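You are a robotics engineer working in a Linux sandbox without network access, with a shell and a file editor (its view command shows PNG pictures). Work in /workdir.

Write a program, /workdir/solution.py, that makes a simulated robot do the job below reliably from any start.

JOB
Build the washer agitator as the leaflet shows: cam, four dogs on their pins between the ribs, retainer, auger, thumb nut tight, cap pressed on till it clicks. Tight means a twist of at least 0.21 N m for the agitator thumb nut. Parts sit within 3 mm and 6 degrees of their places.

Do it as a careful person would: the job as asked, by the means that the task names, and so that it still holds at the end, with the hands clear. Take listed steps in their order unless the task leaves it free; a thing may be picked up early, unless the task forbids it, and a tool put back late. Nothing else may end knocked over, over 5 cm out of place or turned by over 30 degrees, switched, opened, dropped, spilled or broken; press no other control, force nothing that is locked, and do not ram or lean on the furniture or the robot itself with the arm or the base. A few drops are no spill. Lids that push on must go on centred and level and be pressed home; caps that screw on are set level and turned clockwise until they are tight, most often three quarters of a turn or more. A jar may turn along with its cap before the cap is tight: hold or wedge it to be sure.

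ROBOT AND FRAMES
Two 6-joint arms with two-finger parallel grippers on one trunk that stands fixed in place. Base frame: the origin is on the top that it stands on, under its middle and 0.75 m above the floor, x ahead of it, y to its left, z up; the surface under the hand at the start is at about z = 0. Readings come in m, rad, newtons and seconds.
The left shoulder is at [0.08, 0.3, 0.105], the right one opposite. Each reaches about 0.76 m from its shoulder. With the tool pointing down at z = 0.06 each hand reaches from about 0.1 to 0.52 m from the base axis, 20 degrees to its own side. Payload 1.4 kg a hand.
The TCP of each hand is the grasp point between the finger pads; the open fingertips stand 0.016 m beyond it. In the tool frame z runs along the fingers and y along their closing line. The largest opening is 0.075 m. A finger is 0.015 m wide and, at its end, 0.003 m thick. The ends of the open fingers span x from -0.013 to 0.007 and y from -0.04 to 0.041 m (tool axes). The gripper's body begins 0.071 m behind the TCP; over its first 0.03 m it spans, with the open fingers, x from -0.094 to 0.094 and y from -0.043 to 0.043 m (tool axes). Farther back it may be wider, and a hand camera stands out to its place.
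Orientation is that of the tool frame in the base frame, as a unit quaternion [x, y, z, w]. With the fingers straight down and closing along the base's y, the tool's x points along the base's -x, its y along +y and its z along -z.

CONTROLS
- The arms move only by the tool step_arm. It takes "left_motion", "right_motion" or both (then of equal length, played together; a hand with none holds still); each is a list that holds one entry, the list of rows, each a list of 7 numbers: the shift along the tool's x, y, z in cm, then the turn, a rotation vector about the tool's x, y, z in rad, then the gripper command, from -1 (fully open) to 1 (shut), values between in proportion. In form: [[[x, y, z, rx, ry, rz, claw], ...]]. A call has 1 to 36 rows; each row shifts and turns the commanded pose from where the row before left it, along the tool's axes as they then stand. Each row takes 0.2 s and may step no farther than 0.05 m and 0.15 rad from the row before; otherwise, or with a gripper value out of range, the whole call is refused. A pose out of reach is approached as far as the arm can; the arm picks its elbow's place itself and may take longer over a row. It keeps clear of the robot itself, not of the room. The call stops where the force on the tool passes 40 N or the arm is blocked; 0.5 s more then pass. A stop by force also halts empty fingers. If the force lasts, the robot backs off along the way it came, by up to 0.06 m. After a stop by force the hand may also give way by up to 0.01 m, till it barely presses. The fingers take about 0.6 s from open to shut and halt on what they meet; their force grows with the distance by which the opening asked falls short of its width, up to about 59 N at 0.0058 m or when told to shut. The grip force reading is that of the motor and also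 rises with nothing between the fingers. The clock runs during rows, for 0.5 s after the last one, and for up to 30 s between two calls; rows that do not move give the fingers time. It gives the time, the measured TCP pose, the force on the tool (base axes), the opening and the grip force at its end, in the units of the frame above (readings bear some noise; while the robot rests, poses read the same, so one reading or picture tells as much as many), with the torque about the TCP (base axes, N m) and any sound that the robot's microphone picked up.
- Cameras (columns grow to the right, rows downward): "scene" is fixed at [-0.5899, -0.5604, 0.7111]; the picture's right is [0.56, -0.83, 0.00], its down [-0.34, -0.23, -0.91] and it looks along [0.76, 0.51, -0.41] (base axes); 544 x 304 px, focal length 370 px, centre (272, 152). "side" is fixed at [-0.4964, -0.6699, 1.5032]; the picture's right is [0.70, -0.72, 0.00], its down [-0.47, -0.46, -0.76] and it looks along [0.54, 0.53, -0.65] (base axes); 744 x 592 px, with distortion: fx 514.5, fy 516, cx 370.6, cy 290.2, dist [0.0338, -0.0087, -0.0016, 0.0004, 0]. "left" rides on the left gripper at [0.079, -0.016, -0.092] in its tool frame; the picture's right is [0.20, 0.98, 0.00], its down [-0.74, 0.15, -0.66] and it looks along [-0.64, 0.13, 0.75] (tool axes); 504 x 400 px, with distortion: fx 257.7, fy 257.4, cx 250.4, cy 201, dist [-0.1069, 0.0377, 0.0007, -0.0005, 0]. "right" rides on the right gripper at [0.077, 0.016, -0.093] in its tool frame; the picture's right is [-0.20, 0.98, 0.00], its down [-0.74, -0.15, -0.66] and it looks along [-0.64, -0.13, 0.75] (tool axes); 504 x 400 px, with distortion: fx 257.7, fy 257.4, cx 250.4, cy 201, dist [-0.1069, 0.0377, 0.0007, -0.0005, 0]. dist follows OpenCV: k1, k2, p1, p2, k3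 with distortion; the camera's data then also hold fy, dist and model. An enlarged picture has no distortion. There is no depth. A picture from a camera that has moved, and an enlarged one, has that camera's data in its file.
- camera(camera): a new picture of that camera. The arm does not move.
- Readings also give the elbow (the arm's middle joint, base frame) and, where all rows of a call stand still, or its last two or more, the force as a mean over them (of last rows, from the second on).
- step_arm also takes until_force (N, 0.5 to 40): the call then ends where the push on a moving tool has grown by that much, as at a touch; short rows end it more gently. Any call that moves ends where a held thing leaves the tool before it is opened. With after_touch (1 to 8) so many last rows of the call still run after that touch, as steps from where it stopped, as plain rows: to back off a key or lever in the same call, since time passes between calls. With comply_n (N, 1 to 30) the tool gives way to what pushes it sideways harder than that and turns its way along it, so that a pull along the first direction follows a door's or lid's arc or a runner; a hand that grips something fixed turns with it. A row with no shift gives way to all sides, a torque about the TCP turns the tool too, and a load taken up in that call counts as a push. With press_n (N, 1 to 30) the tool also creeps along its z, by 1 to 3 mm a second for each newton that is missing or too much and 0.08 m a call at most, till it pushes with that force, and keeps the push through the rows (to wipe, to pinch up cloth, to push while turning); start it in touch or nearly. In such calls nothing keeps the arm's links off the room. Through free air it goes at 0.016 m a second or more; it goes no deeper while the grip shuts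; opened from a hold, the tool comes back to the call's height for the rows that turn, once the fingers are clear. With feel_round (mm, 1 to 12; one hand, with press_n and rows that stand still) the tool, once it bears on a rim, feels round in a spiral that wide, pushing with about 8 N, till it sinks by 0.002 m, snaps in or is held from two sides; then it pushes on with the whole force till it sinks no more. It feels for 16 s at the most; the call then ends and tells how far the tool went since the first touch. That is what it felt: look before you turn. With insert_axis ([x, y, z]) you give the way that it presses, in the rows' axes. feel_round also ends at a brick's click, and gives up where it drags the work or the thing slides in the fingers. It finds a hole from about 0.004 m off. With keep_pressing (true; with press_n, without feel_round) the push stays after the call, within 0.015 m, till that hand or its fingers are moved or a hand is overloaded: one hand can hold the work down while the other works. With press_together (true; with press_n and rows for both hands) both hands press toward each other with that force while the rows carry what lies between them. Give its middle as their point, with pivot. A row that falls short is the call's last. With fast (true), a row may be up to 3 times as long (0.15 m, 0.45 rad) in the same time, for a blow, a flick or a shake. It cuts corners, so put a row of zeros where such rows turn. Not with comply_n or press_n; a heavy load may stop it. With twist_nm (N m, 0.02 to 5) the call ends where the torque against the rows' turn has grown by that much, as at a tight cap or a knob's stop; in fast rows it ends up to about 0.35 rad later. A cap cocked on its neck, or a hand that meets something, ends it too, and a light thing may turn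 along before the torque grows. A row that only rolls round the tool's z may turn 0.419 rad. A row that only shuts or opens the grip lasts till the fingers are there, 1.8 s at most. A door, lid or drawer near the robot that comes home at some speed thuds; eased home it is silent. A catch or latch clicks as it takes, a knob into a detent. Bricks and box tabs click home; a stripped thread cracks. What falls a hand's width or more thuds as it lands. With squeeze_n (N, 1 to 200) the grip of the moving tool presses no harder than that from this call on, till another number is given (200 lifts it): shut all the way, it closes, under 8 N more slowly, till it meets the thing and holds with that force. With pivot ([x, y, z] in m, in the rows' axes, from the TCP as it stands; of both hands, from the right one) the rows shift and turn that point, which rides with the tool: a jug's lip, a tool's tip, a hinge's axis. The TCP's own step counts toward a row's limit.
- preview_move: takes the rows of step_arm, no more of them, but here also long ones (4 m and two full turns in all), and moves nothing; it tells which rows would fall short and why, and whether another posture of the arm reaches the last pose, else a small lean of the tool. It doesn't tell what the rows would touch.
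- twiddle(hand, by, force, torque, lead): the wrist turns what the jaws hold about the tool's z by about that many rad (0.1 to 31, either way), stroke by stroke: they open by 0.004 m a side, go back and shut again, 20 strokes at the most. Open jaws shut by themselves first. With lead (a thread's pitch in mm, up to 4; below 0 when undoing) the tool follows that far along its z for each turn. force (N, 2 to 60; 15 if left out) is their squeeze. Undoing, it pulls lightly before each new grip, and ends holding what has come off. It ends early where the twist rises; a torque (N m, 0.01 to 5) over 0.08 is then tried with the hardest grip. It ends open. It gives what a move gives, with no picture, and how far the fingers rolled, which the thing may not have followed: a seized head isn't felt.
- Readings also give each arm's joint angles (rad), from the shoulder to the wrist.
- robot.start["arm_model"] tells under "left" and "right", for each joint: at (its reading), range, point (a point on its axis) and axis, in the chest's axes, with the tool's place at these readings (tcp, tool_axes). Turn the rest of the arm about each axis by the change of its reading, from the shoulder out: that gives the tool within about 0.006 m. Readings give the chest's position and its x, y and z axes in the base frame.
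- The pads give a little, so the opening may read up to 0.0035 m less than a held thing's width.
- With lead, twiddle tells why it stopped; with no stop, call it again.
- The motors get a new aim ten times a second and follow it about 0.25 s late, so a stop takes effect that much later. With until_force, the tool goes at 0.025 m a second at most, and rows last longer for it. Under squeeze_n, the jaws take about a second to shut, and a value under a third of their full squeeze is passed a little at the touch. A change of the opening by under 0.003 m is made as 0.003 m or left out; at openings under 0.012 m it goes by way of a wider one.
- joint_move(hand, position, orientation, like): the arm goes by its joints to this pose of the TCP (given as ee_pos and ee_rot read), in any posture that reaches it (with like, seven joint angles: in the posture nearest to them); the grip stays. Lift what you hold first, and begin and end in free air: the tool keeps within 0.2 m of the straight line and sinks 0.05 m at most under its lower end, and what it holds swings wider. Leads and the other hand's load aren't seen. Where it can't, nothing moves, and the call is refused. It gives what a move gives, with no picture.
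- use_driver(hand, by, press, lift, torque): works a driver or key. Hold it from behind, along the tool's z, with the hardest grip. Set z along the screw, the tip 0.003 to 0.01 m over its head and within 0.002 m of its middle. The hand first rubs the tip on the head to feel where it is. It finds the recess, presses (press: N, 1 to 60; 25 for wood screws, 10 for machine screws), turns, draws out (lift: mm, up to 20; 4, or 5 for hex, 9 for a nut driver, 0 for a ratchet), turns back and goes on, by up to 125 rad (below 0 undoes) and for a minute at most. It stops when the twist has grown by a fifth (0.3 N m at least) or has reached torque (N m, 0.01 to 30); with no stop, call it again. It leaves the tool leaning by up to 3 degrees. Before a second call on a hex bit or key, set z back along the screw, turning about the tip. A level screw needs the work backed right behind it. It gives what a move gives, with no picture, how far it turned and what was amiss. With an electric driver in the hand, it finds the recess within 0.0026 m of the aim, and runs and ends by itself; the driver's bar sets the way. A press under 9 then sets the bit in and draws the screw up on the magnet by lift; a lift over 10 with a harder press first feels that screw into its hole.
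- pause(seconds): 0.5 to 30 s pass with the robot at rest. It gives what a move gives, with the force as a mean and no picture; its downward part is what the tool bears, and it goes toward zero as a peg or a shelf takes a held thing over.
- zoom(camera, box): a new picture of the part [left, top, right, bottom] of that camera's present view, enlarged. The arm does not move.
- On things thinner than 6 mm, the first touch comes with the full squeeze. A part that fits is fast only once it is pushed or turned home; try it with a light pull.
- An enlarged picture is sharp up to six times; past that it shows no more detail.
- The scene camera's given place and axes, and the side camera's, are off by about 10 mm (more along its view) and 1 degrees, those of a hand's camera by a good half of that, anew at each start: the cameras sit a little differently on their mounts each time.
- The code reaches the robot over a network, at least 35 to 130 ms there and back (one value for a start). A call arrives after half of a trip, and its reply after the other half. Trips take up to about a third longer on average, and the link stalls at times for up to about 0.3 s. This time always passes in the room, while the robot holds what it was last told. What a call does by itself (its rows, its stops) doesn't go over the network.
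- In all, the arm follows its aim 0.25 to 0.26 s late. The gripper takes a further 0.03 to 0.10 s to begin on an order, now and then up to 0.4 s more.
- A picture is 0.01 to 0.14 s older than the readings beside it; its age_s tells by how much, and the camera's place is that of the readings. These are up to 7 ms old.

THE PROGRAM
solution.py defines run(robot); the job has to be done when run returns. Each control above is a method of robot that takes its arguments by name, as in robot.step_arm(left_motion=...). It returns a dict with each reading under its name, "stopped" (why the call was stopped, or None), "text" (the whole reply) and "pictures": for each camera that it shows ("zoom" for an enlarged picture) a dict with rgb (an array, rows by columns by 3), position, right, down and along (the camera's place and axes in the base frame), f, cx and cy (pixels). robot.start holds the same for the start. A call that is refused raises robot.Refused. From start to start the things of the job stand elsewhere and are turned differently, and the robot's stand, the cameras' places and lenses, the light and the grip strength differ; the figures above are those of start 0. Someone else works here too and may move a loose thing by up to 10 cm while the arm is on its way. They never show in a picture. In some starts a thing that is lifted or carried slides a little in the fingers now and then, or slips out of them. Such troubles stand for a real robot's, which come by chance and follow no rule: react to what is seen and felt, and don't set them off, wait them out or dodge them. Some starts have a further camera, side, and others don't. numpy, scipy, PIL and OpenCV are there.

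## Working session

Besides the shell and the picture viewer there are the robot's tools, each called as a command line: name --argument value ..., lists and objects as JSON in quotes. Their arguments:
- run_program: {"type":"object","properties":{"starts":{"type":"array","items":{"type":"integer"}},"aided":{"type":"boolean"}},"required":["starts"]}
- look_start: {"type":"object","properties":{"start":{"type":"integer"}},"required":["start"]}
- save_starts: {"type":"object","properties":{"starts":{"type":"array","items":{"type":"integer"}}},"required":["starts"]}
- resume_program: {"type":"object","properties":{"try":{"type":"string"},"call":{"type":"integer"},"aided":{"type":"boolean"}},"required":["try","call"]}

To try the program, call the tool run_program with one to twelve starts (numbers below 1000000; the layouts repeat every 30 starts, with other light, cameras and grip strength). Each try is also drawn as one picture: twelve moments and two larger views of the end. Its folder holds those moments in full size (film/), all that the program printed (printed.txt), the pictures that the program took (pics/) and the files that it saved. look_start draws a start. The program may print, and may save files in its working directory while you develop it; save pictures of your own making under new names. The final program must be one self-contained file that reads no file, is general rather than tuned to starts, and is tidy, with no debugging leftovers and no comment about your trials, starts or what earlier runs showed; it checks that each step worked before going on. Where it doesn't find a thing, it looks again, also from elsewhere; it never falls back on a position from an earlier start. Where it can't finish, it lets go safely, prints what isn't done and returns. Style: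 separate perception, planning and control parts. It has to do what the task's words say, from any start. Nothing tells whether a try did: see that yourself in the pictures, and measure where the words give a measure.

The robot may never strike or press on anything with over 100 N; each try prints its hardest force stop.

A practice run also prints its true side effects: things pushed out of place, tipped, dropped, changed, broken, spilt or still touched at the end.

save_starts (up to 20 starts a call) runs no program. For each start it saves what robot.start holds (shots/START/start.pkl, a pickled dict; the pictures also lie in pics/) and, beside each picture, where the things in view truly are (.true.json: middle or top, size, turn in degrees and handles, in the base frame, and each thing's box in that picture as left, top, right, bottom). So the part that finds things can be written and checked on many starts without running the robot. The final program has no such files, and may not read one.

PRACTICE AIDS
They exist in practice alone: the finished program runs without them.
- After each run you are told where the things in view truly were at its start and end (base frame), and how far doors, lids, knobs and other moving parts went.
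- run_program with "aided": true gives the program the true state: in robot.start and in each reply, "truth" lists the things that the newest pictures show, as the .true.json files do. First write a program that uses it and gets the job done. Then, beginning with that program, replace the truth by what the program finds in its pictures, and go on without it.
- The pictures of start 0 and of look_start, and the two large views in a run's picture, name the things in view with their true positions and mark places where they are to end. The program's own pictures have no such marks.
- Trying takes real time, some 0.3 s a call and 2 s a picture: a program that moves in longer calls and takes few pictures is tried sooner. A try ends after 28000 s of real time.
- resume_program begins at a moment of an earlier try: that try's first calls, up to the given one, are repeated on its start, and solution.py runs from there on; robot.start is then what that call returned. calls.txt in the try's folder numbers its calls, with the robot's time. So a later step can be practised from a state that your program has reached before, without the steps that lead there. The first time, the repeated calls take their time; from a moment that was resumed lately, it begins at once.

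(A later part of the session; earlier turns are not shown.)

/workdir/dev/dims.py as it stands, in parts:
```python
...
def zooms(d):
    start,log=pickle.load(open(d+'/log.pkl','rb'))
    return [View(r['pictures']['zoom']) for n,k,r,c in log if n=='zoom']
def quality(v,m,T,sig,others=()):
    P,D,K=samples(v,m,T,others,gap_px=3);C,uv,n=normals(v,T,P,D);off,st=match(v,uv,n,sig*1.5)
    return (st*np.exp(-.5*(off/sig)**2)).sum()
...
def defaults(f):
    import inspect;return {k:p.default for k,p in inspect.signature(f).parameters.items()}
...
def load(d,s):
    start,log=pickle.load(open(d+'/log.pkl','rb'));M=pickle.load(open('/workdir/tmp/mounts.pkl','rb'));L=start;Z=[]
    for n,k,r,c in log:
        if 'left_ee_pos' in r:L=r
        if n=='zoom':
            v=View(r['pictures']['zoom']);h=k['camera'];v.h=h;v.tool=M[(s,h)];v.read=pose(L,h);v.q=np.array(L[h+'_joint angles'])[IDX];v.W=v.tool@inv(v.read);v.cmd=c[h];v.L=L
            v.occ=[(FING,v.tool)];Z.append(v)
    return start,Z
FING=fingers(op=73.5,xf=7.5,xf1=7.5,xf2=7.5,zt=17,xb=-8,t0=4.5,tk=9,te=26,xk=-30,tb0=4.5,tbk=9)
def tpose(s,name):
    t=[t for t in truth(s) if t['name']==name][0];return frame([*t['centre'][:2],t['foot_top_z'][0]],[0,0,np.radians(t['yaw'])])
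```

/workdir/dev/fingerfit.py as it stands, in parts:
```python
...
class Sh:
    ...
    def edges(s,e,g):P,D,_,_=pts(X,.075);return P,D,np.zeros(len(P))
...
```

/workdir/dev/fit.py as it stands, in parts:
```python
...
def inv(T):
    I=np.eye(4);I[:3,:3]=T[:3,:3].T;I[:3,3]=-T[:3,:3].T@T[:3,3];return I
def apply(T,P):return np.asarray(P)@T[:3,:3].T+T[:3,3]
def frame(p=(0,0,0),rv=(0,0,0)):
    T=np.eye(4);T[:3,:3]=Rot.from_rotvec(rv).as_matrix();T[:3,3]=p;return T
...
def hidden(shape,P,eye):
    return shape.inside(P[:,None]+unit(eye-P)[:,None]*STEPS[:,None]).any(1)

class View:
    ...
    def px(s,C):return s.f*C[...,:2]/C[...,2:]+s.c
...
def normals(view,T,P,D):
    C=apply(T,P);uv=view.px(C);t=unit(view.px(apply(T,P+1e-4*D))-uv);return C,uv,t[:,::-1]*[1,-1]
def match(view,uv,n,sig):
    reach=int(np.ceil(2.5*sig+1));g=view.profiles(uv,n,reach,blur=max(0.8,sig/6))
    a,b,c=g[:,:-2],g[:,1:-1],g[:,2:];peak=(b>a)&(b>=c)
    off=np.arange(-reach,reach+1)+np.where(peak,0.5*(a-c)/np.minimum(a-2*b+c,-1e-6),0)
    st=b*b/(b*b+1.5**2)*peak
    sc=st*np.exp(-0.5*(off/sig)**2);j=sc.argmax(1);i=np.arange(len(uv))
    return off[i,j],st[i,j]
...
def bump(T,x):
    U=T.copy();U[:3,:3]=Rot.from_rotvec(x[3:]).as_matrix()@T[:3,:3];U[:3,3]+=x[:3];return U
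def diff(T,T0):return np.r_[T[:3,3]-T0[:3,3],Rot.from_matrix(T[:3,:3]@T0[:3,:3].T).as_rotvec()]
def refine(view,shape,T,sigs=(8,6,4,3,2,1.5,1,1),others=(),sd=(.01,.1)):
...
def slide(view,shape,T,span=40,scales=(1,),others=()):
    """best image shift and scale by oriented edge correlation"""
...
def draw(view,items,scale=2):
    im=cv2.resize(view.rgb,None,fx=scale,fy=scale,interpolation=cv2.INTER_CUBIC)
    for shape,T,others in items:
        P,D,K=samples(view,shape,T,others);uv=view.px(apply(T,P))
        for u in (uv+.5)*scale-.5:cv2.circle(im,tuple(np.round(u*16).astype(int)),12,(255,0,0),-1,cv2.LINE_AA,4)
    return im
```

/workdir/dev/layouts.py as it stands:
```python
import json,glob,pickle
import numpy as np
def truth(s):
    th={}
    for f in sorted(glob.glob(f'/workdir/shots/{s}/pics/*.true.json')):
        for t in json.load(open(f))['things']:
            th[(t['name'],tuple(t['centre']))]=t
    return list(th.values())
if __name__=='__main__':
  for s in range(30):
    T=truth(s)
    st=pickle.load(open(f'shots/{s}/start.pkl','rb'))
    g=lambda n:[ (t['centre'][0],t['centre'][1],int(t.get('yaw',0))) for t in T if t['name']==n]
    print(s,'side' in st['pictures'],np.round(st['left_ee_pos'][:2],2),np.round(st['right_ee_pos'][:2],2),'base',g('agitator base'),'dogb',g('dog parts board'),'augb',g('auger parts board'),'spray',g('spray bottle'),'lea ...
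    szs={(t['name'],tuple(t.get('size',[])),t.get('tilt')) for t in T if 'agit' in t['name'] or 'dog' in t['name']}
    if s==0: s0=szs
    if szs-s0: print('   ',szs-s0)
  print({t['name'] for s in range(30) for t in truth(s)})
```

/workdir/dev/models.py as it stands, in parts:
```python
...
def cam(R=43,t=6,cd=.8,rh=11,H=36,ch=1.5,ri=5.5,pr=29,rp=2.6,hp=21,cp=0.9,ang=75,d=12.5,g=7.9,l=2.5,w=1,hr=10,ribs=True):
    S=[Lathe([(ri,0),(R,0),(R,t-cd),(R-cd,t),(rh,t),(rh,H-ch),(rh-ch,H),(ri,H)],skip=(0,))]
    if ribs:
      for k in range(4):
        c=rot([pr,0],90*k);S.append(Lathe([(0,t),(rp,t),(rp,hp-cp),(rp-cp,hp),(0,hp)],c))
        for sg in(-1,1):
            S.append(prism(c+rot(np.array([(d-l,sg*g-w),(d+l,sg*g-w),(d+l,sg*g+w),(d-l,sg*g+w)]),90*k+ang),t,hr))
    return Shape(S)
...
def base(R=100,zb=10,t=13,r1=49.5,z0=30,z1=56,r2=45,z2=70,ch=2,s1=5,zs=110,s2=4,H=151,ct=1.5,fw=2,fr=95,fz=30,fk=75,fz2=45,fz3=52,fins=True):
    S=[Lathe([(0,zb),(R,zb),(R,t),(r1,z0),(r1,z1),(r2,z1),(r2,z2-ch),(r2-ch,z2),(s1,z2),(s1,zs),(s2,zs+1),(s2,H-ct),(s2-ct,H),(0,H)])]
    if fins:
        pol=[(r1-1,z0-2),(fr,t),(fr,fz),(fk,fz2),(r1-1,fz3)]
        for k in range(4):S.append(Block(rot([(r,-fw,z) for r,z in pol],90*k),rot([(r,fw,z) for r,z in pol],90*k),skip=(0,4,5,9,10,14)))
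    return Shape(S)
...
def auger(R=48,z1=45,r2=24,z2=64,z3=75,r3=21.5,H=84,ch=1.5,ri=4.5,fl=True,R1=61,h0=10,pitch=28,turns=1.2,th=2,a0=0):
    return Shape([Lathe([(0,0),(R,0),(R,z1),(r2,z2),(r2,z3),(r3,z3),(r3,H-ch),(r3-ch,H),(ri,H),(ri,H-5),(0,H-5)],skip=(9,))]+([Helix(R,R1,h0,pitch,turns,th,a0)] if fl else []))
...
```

View /workdir/tmp/a.png

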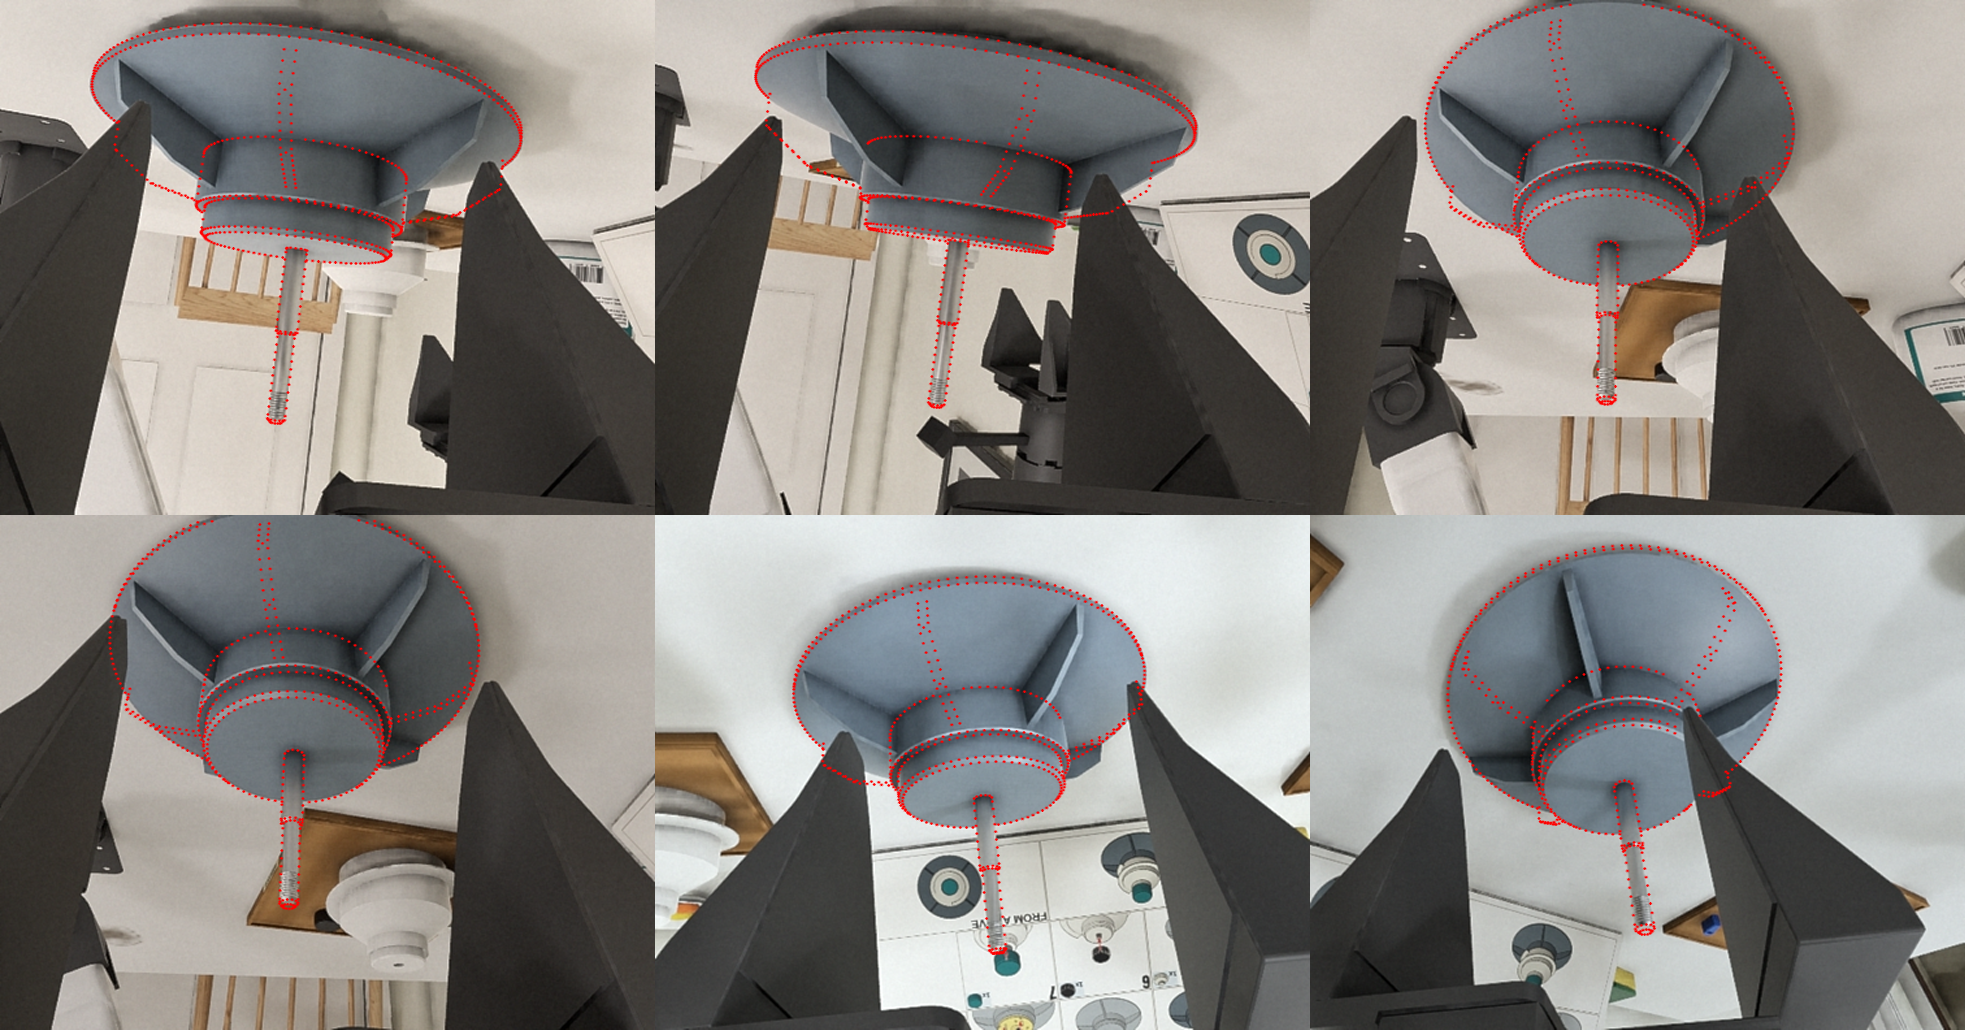

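```bash
cd /workdir; cat >> dev/dims.py <<'E'
def gn(make,par,free,V,Ts,sigs=(4,3,2,1.5,1,1),sd=2):
    par=dict(par);Ts=list(Ts);nf=len(free);p0=np.array([par[k] for k in free],float)
    for sig in sigs:
        m=make(**par);ms=[make(**{**par,k:par[k]+1e-4}) for k in free]
        N=nf+6*len(V);H=np.zeros((N,N));b=np.zeros(N);H[range(nf),range(nf)]=sd**-2.;b[:nf]=(p0-[par[k] for k in free])/sd**2;sc=[]
        for i,(v,T) in enumerate(zip(V,Ts)):
            eye=inv(T)[:3,3];gap=3.0137*np.linalg.norm(eye)/v.f;P,D,K=m.edges(eye,gap)
            dP=[]
            for mm in ms:
                Q=mm.edges(eye,gap)[0];dP.append((Q-P)/1e-4 if len(Q)==len(P) else 0*P)
            dP=np.array(dP);C=apply(T,P);uv=v.px(C);ok=(C[:,2]>0.02)&np.all((uv>3)&(uv<v.size-4),1);ok[ok]=~hidden(m,P[ok],eye)
            for sh,To in getattr(v,'occ',()):ok[ok]=~hidden(sh,apply(inv(To)@T,P[ok]),inv(To)[:3,3])
            P,D,dP=P[ok],D[ok],dP[:,ok];C,uv,n=normals(v,T,P,D);off,st=match(v,uv,n,sig);J=jac(v,T,C,n)
            J=np.c_[np.einsum('kij,ij->ik',dP,J[:,:3]@T[:3,:3]),J];w=st/(1+(off/(.6*sig))**2)**2/3
            sl=np.r_[np.arange(nf),nf+6*i+np.arange(6)];H[np.ix_(sl,sl)]+=J.T@(w[:,None]*J);b[sl]+=J.T@(w*off);H[sl[nf:],sl[nf:]]+=[1e4]*3+[1e2]*3
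            sc.append(np.mean(st*(abs(off)<1)))
        x=np.linalg.solve(H,b)
        for j,k in enumerate(free):par[k]+=x[j]
        Ts=[bump(T,x[nf+6*i:nf+6*i+6]) for i,T in enumerate(Ts)]
    s=np.sqrt(np.diag(np.linalg.inv(H)))
    print(', '.join('%s=%.2f(%.2f)'%(k,par[k],s[j]) for j,k in enumerate(free)),np.round(sc,2));return par,Ts
def yawscan(v,m,T,angs,occ=(),sig=1.5):
    q=[quality(v,m,T@frame(rv=[0,0,np.radians(a)]),sig,occ) for a in angs];return T@frame(rv=[0,0,np.radians(angs[int(np.argmax(q))])])
def sheet(out,cols=3,f='tmp/a.png'):
    h=max(o.shape[0] for o in out);w=max(o.shape[1] for o in out);out=[cv2.copyMakeBorder(o,0,h-o.shape[0],0,w-o.shape[1],0) for o in out]
    while len(out)%cols:out.append(0*out[0])
    cv2.imwrite('/workdir/'+f,np.vstack([np.hstack(out[i:i+cols]) for i in range(0,len(out),cols)])[...,::-1])
E
cat > tmp/t.py <<'E'
import sys; sys.path.insert(0,'/workdir/dev')
from dims import *
st,Z=load('runs/008_start0',0);out=[]
V=[Z[i] for i in(18,19,21,24,30,33,36)];p,Ts=pickle.load(open('tmp/Ts.pkl','rb'));p['fins']=True
Ts=[yawscan(v,base(**p),T,np.arange(35,56,1.),v.occ) for v,T in zip(V,Ts)]
A=zooms('runs/006_start0')
for i in(12,14):
    v=A[i];v.occ=[(FING,Z[30].tool)];m=base(**p);T,val=slide(v,m,inv(v.T)@tpose(0,'agitator base')@frame(rv=[0,0,np.pi/4]),90,np.arange(.9,1.11,.02),v.occ);T,o=refine(v,m,T,others=v.occ);V.append(v);Ts.append(T)
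    v=A[i+1];v.occ=[]
p,Ts=gn(base,p,['zb','t','r1','z0','z1','r2','ch','zs','H','s1','s2','fw','fr','fz','fk','fz2','fz3'],V,Ts,(6,6,4,4,3,2,1.5,1,1,1))
out=[draw(V[i],[(base(**p),Ts[i],V[i].occ)],1.3) for i in(0,5,7)]
V=[Z[i] for i in(47,49,50,51,52,53,54)];Ts=[]
for v in V:
    m=auger(fl=False);T,val=slide(v,m,v.W@tpose(0,'agitator auger'),60,np.arange(.94,1.07,.02),v.occ);T,o=refine(v,m,T,others=v.occ);Ts.append(T);print(val,o['score'])
best=max((sum(quality(v,auger(turns=tn,a0=a,h0=h0,pitch=pi),T,2.5,v.occ) for v,T in list(zip(V,Ts))[::3]),tn,a,h0,pi) for tn in(1.2,-1.2) for a in range(0,360,45) for h0 in(6,12) for pi in(24,30));print(best)
p=defaults(auger);p.update(turns=best[1],a0=best[2],h0=best[3],pitch=best[4])
p,Ts=gn(auger,p,['R','z1','r2','z2','z3','r3','h0','pitch'],V,Ts,(8,8,6,6,4,4,3,2,1.5,1,1,1),sd=4)
out+=[draw(V[i],[(auger(**p),Ts[i],V[i].occ)],1.3) for i in(0,3,5)]
sheet(out)
E
time python3 tmp/t.py
```

```text
zb=11.31(0.11), t=14.74(0.08), r1=49.02(0.06), z0=30.67(0.17), z1=56.07(0.07), r2=45.13(0.04), ch=2.03(0.04), zs=109.14(0.14), H=149.24(0.12), s1=4.94(0.05), s2=3.75(0.05), fw=1.66(0.07), fr=95.26(0.17), fz=28.93(0.23), fk=71.97(0.54), fz2=44.93(0.32), fz3=52.99(0.25) [0.74 0.75 0.77 0.77 0.76 0.5  0.78 0.69 0.69]
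0.3664394 0.5297742486000061
0.3574666 0.5330987572669983
0.3845193 0.45354822278022766
0.3782518 0.40459293127059937
0.46224675 0.4480769634246826
0.4883887 0.46100476384162903
0.4707632 0.4125567376613617
(np.float64(1556.6811698757183), 1.2, 0, 12, 24)
R=48.98(0.04), z1=46.03(0.07), r2=25.98(0.05), z2=63.90(0.09), z3=76.07(0.07), r3=23.03(0.04), h0=6.52(0.28), pitch=29.96(0.29) [0.7  0.7  0.68 0.66 0.72 0.75 0.7 ]
real	0m20.255s
user	0m19.750s
sys	0m0.740s
```

View /workdir/tmp/a.png

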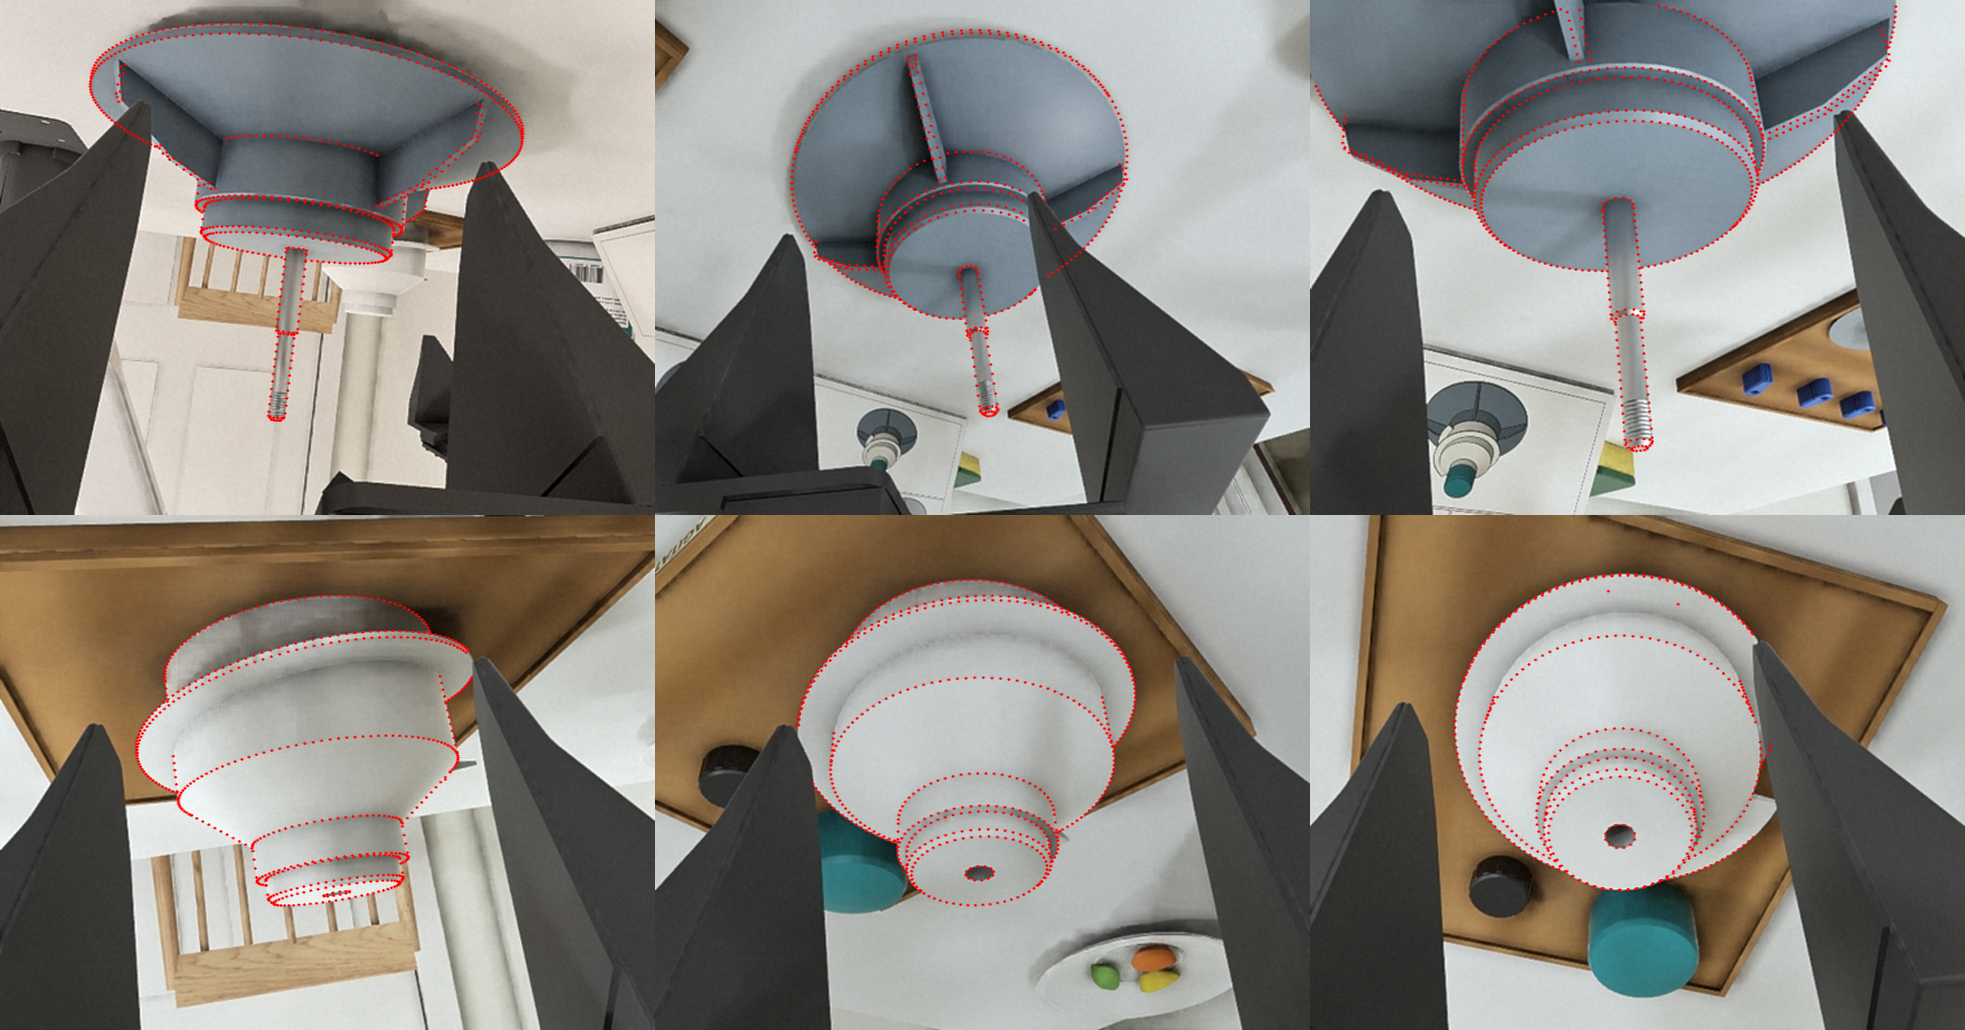

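```bash
cd /workdir; sed -i 's/def base(.*/def base(R=100,zb=11.2,t=14.7,r1=49,z0=30.7,z1=56,r2=45.1,z2=70,ch=2,s1=5,zs=109.2,s2=3.75,H=149.7,ct=1.3,fw=1.6,fr=95.2,fz=29,fk=72,fz2=45,fz3=53,fins=True):/; s/def auger(.*/def auger(R=49,z1=46,r2=26,z2=64,z3=76,r3=23,H=84,ch=1.5,ri=4.5,fl=True,R1=61,h0=6.5,pitch=30,turns=1.15,th=2,a0=0):/; s/S.append(Block(rot(\[(r,-fw,z) for r,z in pol\],90\*k),rot(\[(r,fw,z) for r,z in pol\],90\*k)/S.append(Block(rot([(r,-fw,z) for r,z in pol],90*k+45),rot([(r,fw,z) for r,z in pol],90*k+45)/' dev/models.py
cat > tmp/t.py <<'E'
import sys; sys.path.insert(0,'/workdir/dev')
from dims import *
A=zooms('runs/006_start0');out=[];M=pickle.load(open('tmp/mounts.pkl','rb'))
def go(make,ids,P,free,span=150,sigs=(6,4,3,2,1.5,1.5,1.5)):
    V=[A[i] for i in ids];Ts=[]
    for v in V:
        T,val=slide(v,make(),inv(v.T)@frame(P),span,np.arange(.86,1.15,.02));T,o=refine(v,make(),T,(12,8,6,4,3,2,2));Ts.append(T)
    p,Ts=gn(make,defaults(make),free,V,Ts,sigs,sd=1)
    return [draw(v,[(make(**p),T,())],1.3) for v,T in zip(V,Ts)]
out+=go(retainer,(9,10,11),[0.28,0.215,0.008],['t','rh','H','ch','ri'])
out+=go(nut,(18,19),[0.294,-0.453,0.008],['H','ch'])
out+=go(cap,(20,),[0.364,-0.474,0.008],['H','ch'])
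sheet(out)
E
time python3 tmp/t.py
cat > dev/collect.py <<'E'
import sys; sys.path.insert(0,'/workdir/dev')
from dims import *
obs={}
for s in(0,7):
    st,Z=load(f'runs/008_start{s}',s);O=[]
    for i,v in enumerate(Z):
        best=None
        for name,m in[('agitator cam',cam()),('agitator base',base()),('agitator auger',auger())]:
            Tw=tpose(s,name);T=v.W@Tw;c=apply(T,[0,0,.03]);d=np.linalg.norm(v.px(c)-v.size/2) if c[2]>0 else 1e9
            if best is None or d<best[0]:best=(d,name,m,Tw,T)
        d,name,m,Tw,T=best
        T,val=slide(v,m,T,70,np.arange(.94,1.07,.02),v.occ);T,o=refine(v,m,T,others=v.occ,sd=(.05,.3));T,o=refine(v,m,T,(3,2,1,1),others=v.occ,sd=(.05,.3))
        O.append(dict(h=v.h,q=v.q,read=v.read,cmd=v.cmd,tool=v.tool,name=name,Tw=Tw,T=T,H=o['H'],score=o['score']))
        true=Tw@inv(T)@v.tool;e=diff(true,v.read)
        if s==0 and i%2==0:print(i,v.h,name[9:],round(o['score'],2),np.round(e[:3]*1e3,1),np.round(np.degrees(e[3:]),1),np.round(v.q,1))
    obs[s]=(st,O)
pickle.dump(obs,open('tmp/obs.pkl','wb'))
E
python3 dev/collect.py
```

```text
t=2.93(0.08), rh=16.02(0.03), H=16.97(0.09), ch=0.83(0.04), ri=11.77(0.09) [0.68 0.67 0.76]
H=13.68(0.11), ch=0.99(0.02) [0.55 0.48]
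H=28.74(0.19), ch=1.92(0.06) [0.46]
0 left cam 0.78 [-6.2  6.2  2.4] [ 3.  -0.6  2.1] [-0.7 -0.2  2.   1.4  1.5 -1.8]
2 left cam 0.75 [-1.5  2.3  1.1] [ 2.2 -2.3  2.4] [ 0.  -0.1  2.1  1.2  1.6 -0.8]
4 left cam 0.77 [ 1.7  2.1 -0.1] [ 1.4 -2.7  2.4] [ 0.1 -0.2  2.1  1.2  1.6  1.2]
6 left cam 0.81 [-4.8  5.2  1.4] [ 2.7 -0.8  2.2] [-0.5 -0.4  2.2  1.3  1.5 -1.3]
8 left cam 0.8 [1.4 2.8 0.6] [ 1.4 -2.7  2.4] [ 0.2 -0.1  1.8  1.4  1.5  1.8]
10 left cam 0.79 [ 2.3 -0.2  0.9] [ 0.6 -3.2  2.4] [ 0.4 -0.3  2.1  1.3  1.7  1.3]
12 left cam 0.77 [-4.8  5.7  2.1] [ 2.9 -1.   2. ] [-0.5 -0.2  2.1  1.3  1.5 -1.7]
14 left cam 0.78 [-5.4  5.8  2.2] [ 2.7 -0.8  2. ] [-0.6 -0.4  2.1  1.4  1.6 -1.8]
16 left cam 0.81 [2.1 2.3 0.4] [ 1.4 -2.7  2.4] [ 0.1 -0.3  2.2  1.2  1.7  1.3]
18 left auger 0.6 [-35.5 -14.4   8. ] [ 1.2 -1.   8.2] [ 0.8 -0.3  2.3  0.5  1.1 -0.6]
20 left auger 0.33 [ 17.9 -23.3  11.4] [-7.9 -0.3 -1.9] [ 1.1 -0.4  2.6  0.2  1.4 -0.2]
22 left base 0.78 [-2.1 -4.8 -0.9] [ 0.1 -3.   2.2] [ 1.   0.2  1.4  1.4  1.5 -0.8]
24 left base 0.78 [-1.8 -4.4 -0.7] [ 0.  -2.9  2.3] [ 1.   0.1  1.5  1.4  1.4 -0.7]
26 left base 0.74 [-2.5 -5.2 -1.3] [-0.1 -3.   2.2] [ 1.1  0.2  1.4  1.4  1.5 -0.8]
28 left base 0.77 [-1.8 -3.7 -0.1] [ 0.7 -2.8  2.1] [ 0.8 -0.   1.7  1.3  1.3 -0.9]
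30 right base 0.63 [-2.2  0.2 -0.8] [ 1.   1.5 -1.8] [ 1.6 -0.3  2.1  1.3  2.   1.3]
32 right base 0.73 [-4.3 -0.6 -1.5] [ 0.1 -0.7 -2.9] [ 0.6 -0.2  1.9  1.4  1.5 -1.6]
34 right base 0.74 [-3.2  2.3 -2.9] [ 0.8 -0.1 -3. ] [ 1.  -0.2  2.   1.3  1.7  0.9]
36 right base 0.71 [-3.9 -1.3 -7.4] [ 1.5  0.  -2.7] [ 0.8 -0.2  1.9  1.5  1.7 -1.9]
38 right base 0.72 [-3.2  2.  -2.8] [ 0.7 -0.8 -0.1] [ 0.9 -0.   1.7  1.4  1.8 -1.7]
40 right base 0.75 [-2.4  0.2 -2.7] [ 0.4 -0.6 -0.8] [ 0.8 -0.   1.7  1.4  1.7 -1.5]
42 right base 0.77 [-3.4 -2.3 -1. ] [-0.1 -0.4 -2.9] [ 0.3 -0.1  1.8  1.4  1.3 -1.8]
44 right base 0.61 [-2.1  0.1 -1.4] [ 0.4  1.5 -1.8] [ 1.4 -0.4  2.2  1.1  1.9  0.9]
46 right base 0.78 [-1.3  2.1 -2.6] [ 0.4 -0.5 -2.8] [0.9 0.  1.7 1.5 1.5 1.7]
48 right auger 0.72 [-1.   1.  -0.6] [ 1.1 -2.4 -0.2] [0.4 0.2 1.9 1.3 2.2 1.9]
50 right auger 0.68 [-1.5  0.1  0.4] [ 0.9 -1.7 -0.5] [0.2 0.  1.9 1.3 1.9 1.7]
52 right auger 0.73 [-0.7 -2.5 -0.1] [ 0.5 -1.1 -0.6] [-0.2 -0.1  1.9  1.4  1.6 -0.4]
54 right auger 0.71 [ 3.9 -0.7  1.2] [ 0.9 -1.1 -4.4] [-0.  -0.   1.8  1.4  1.6  1.2]
real	0m3.457s
user	0m3.507s
sys	0m0.137s
```

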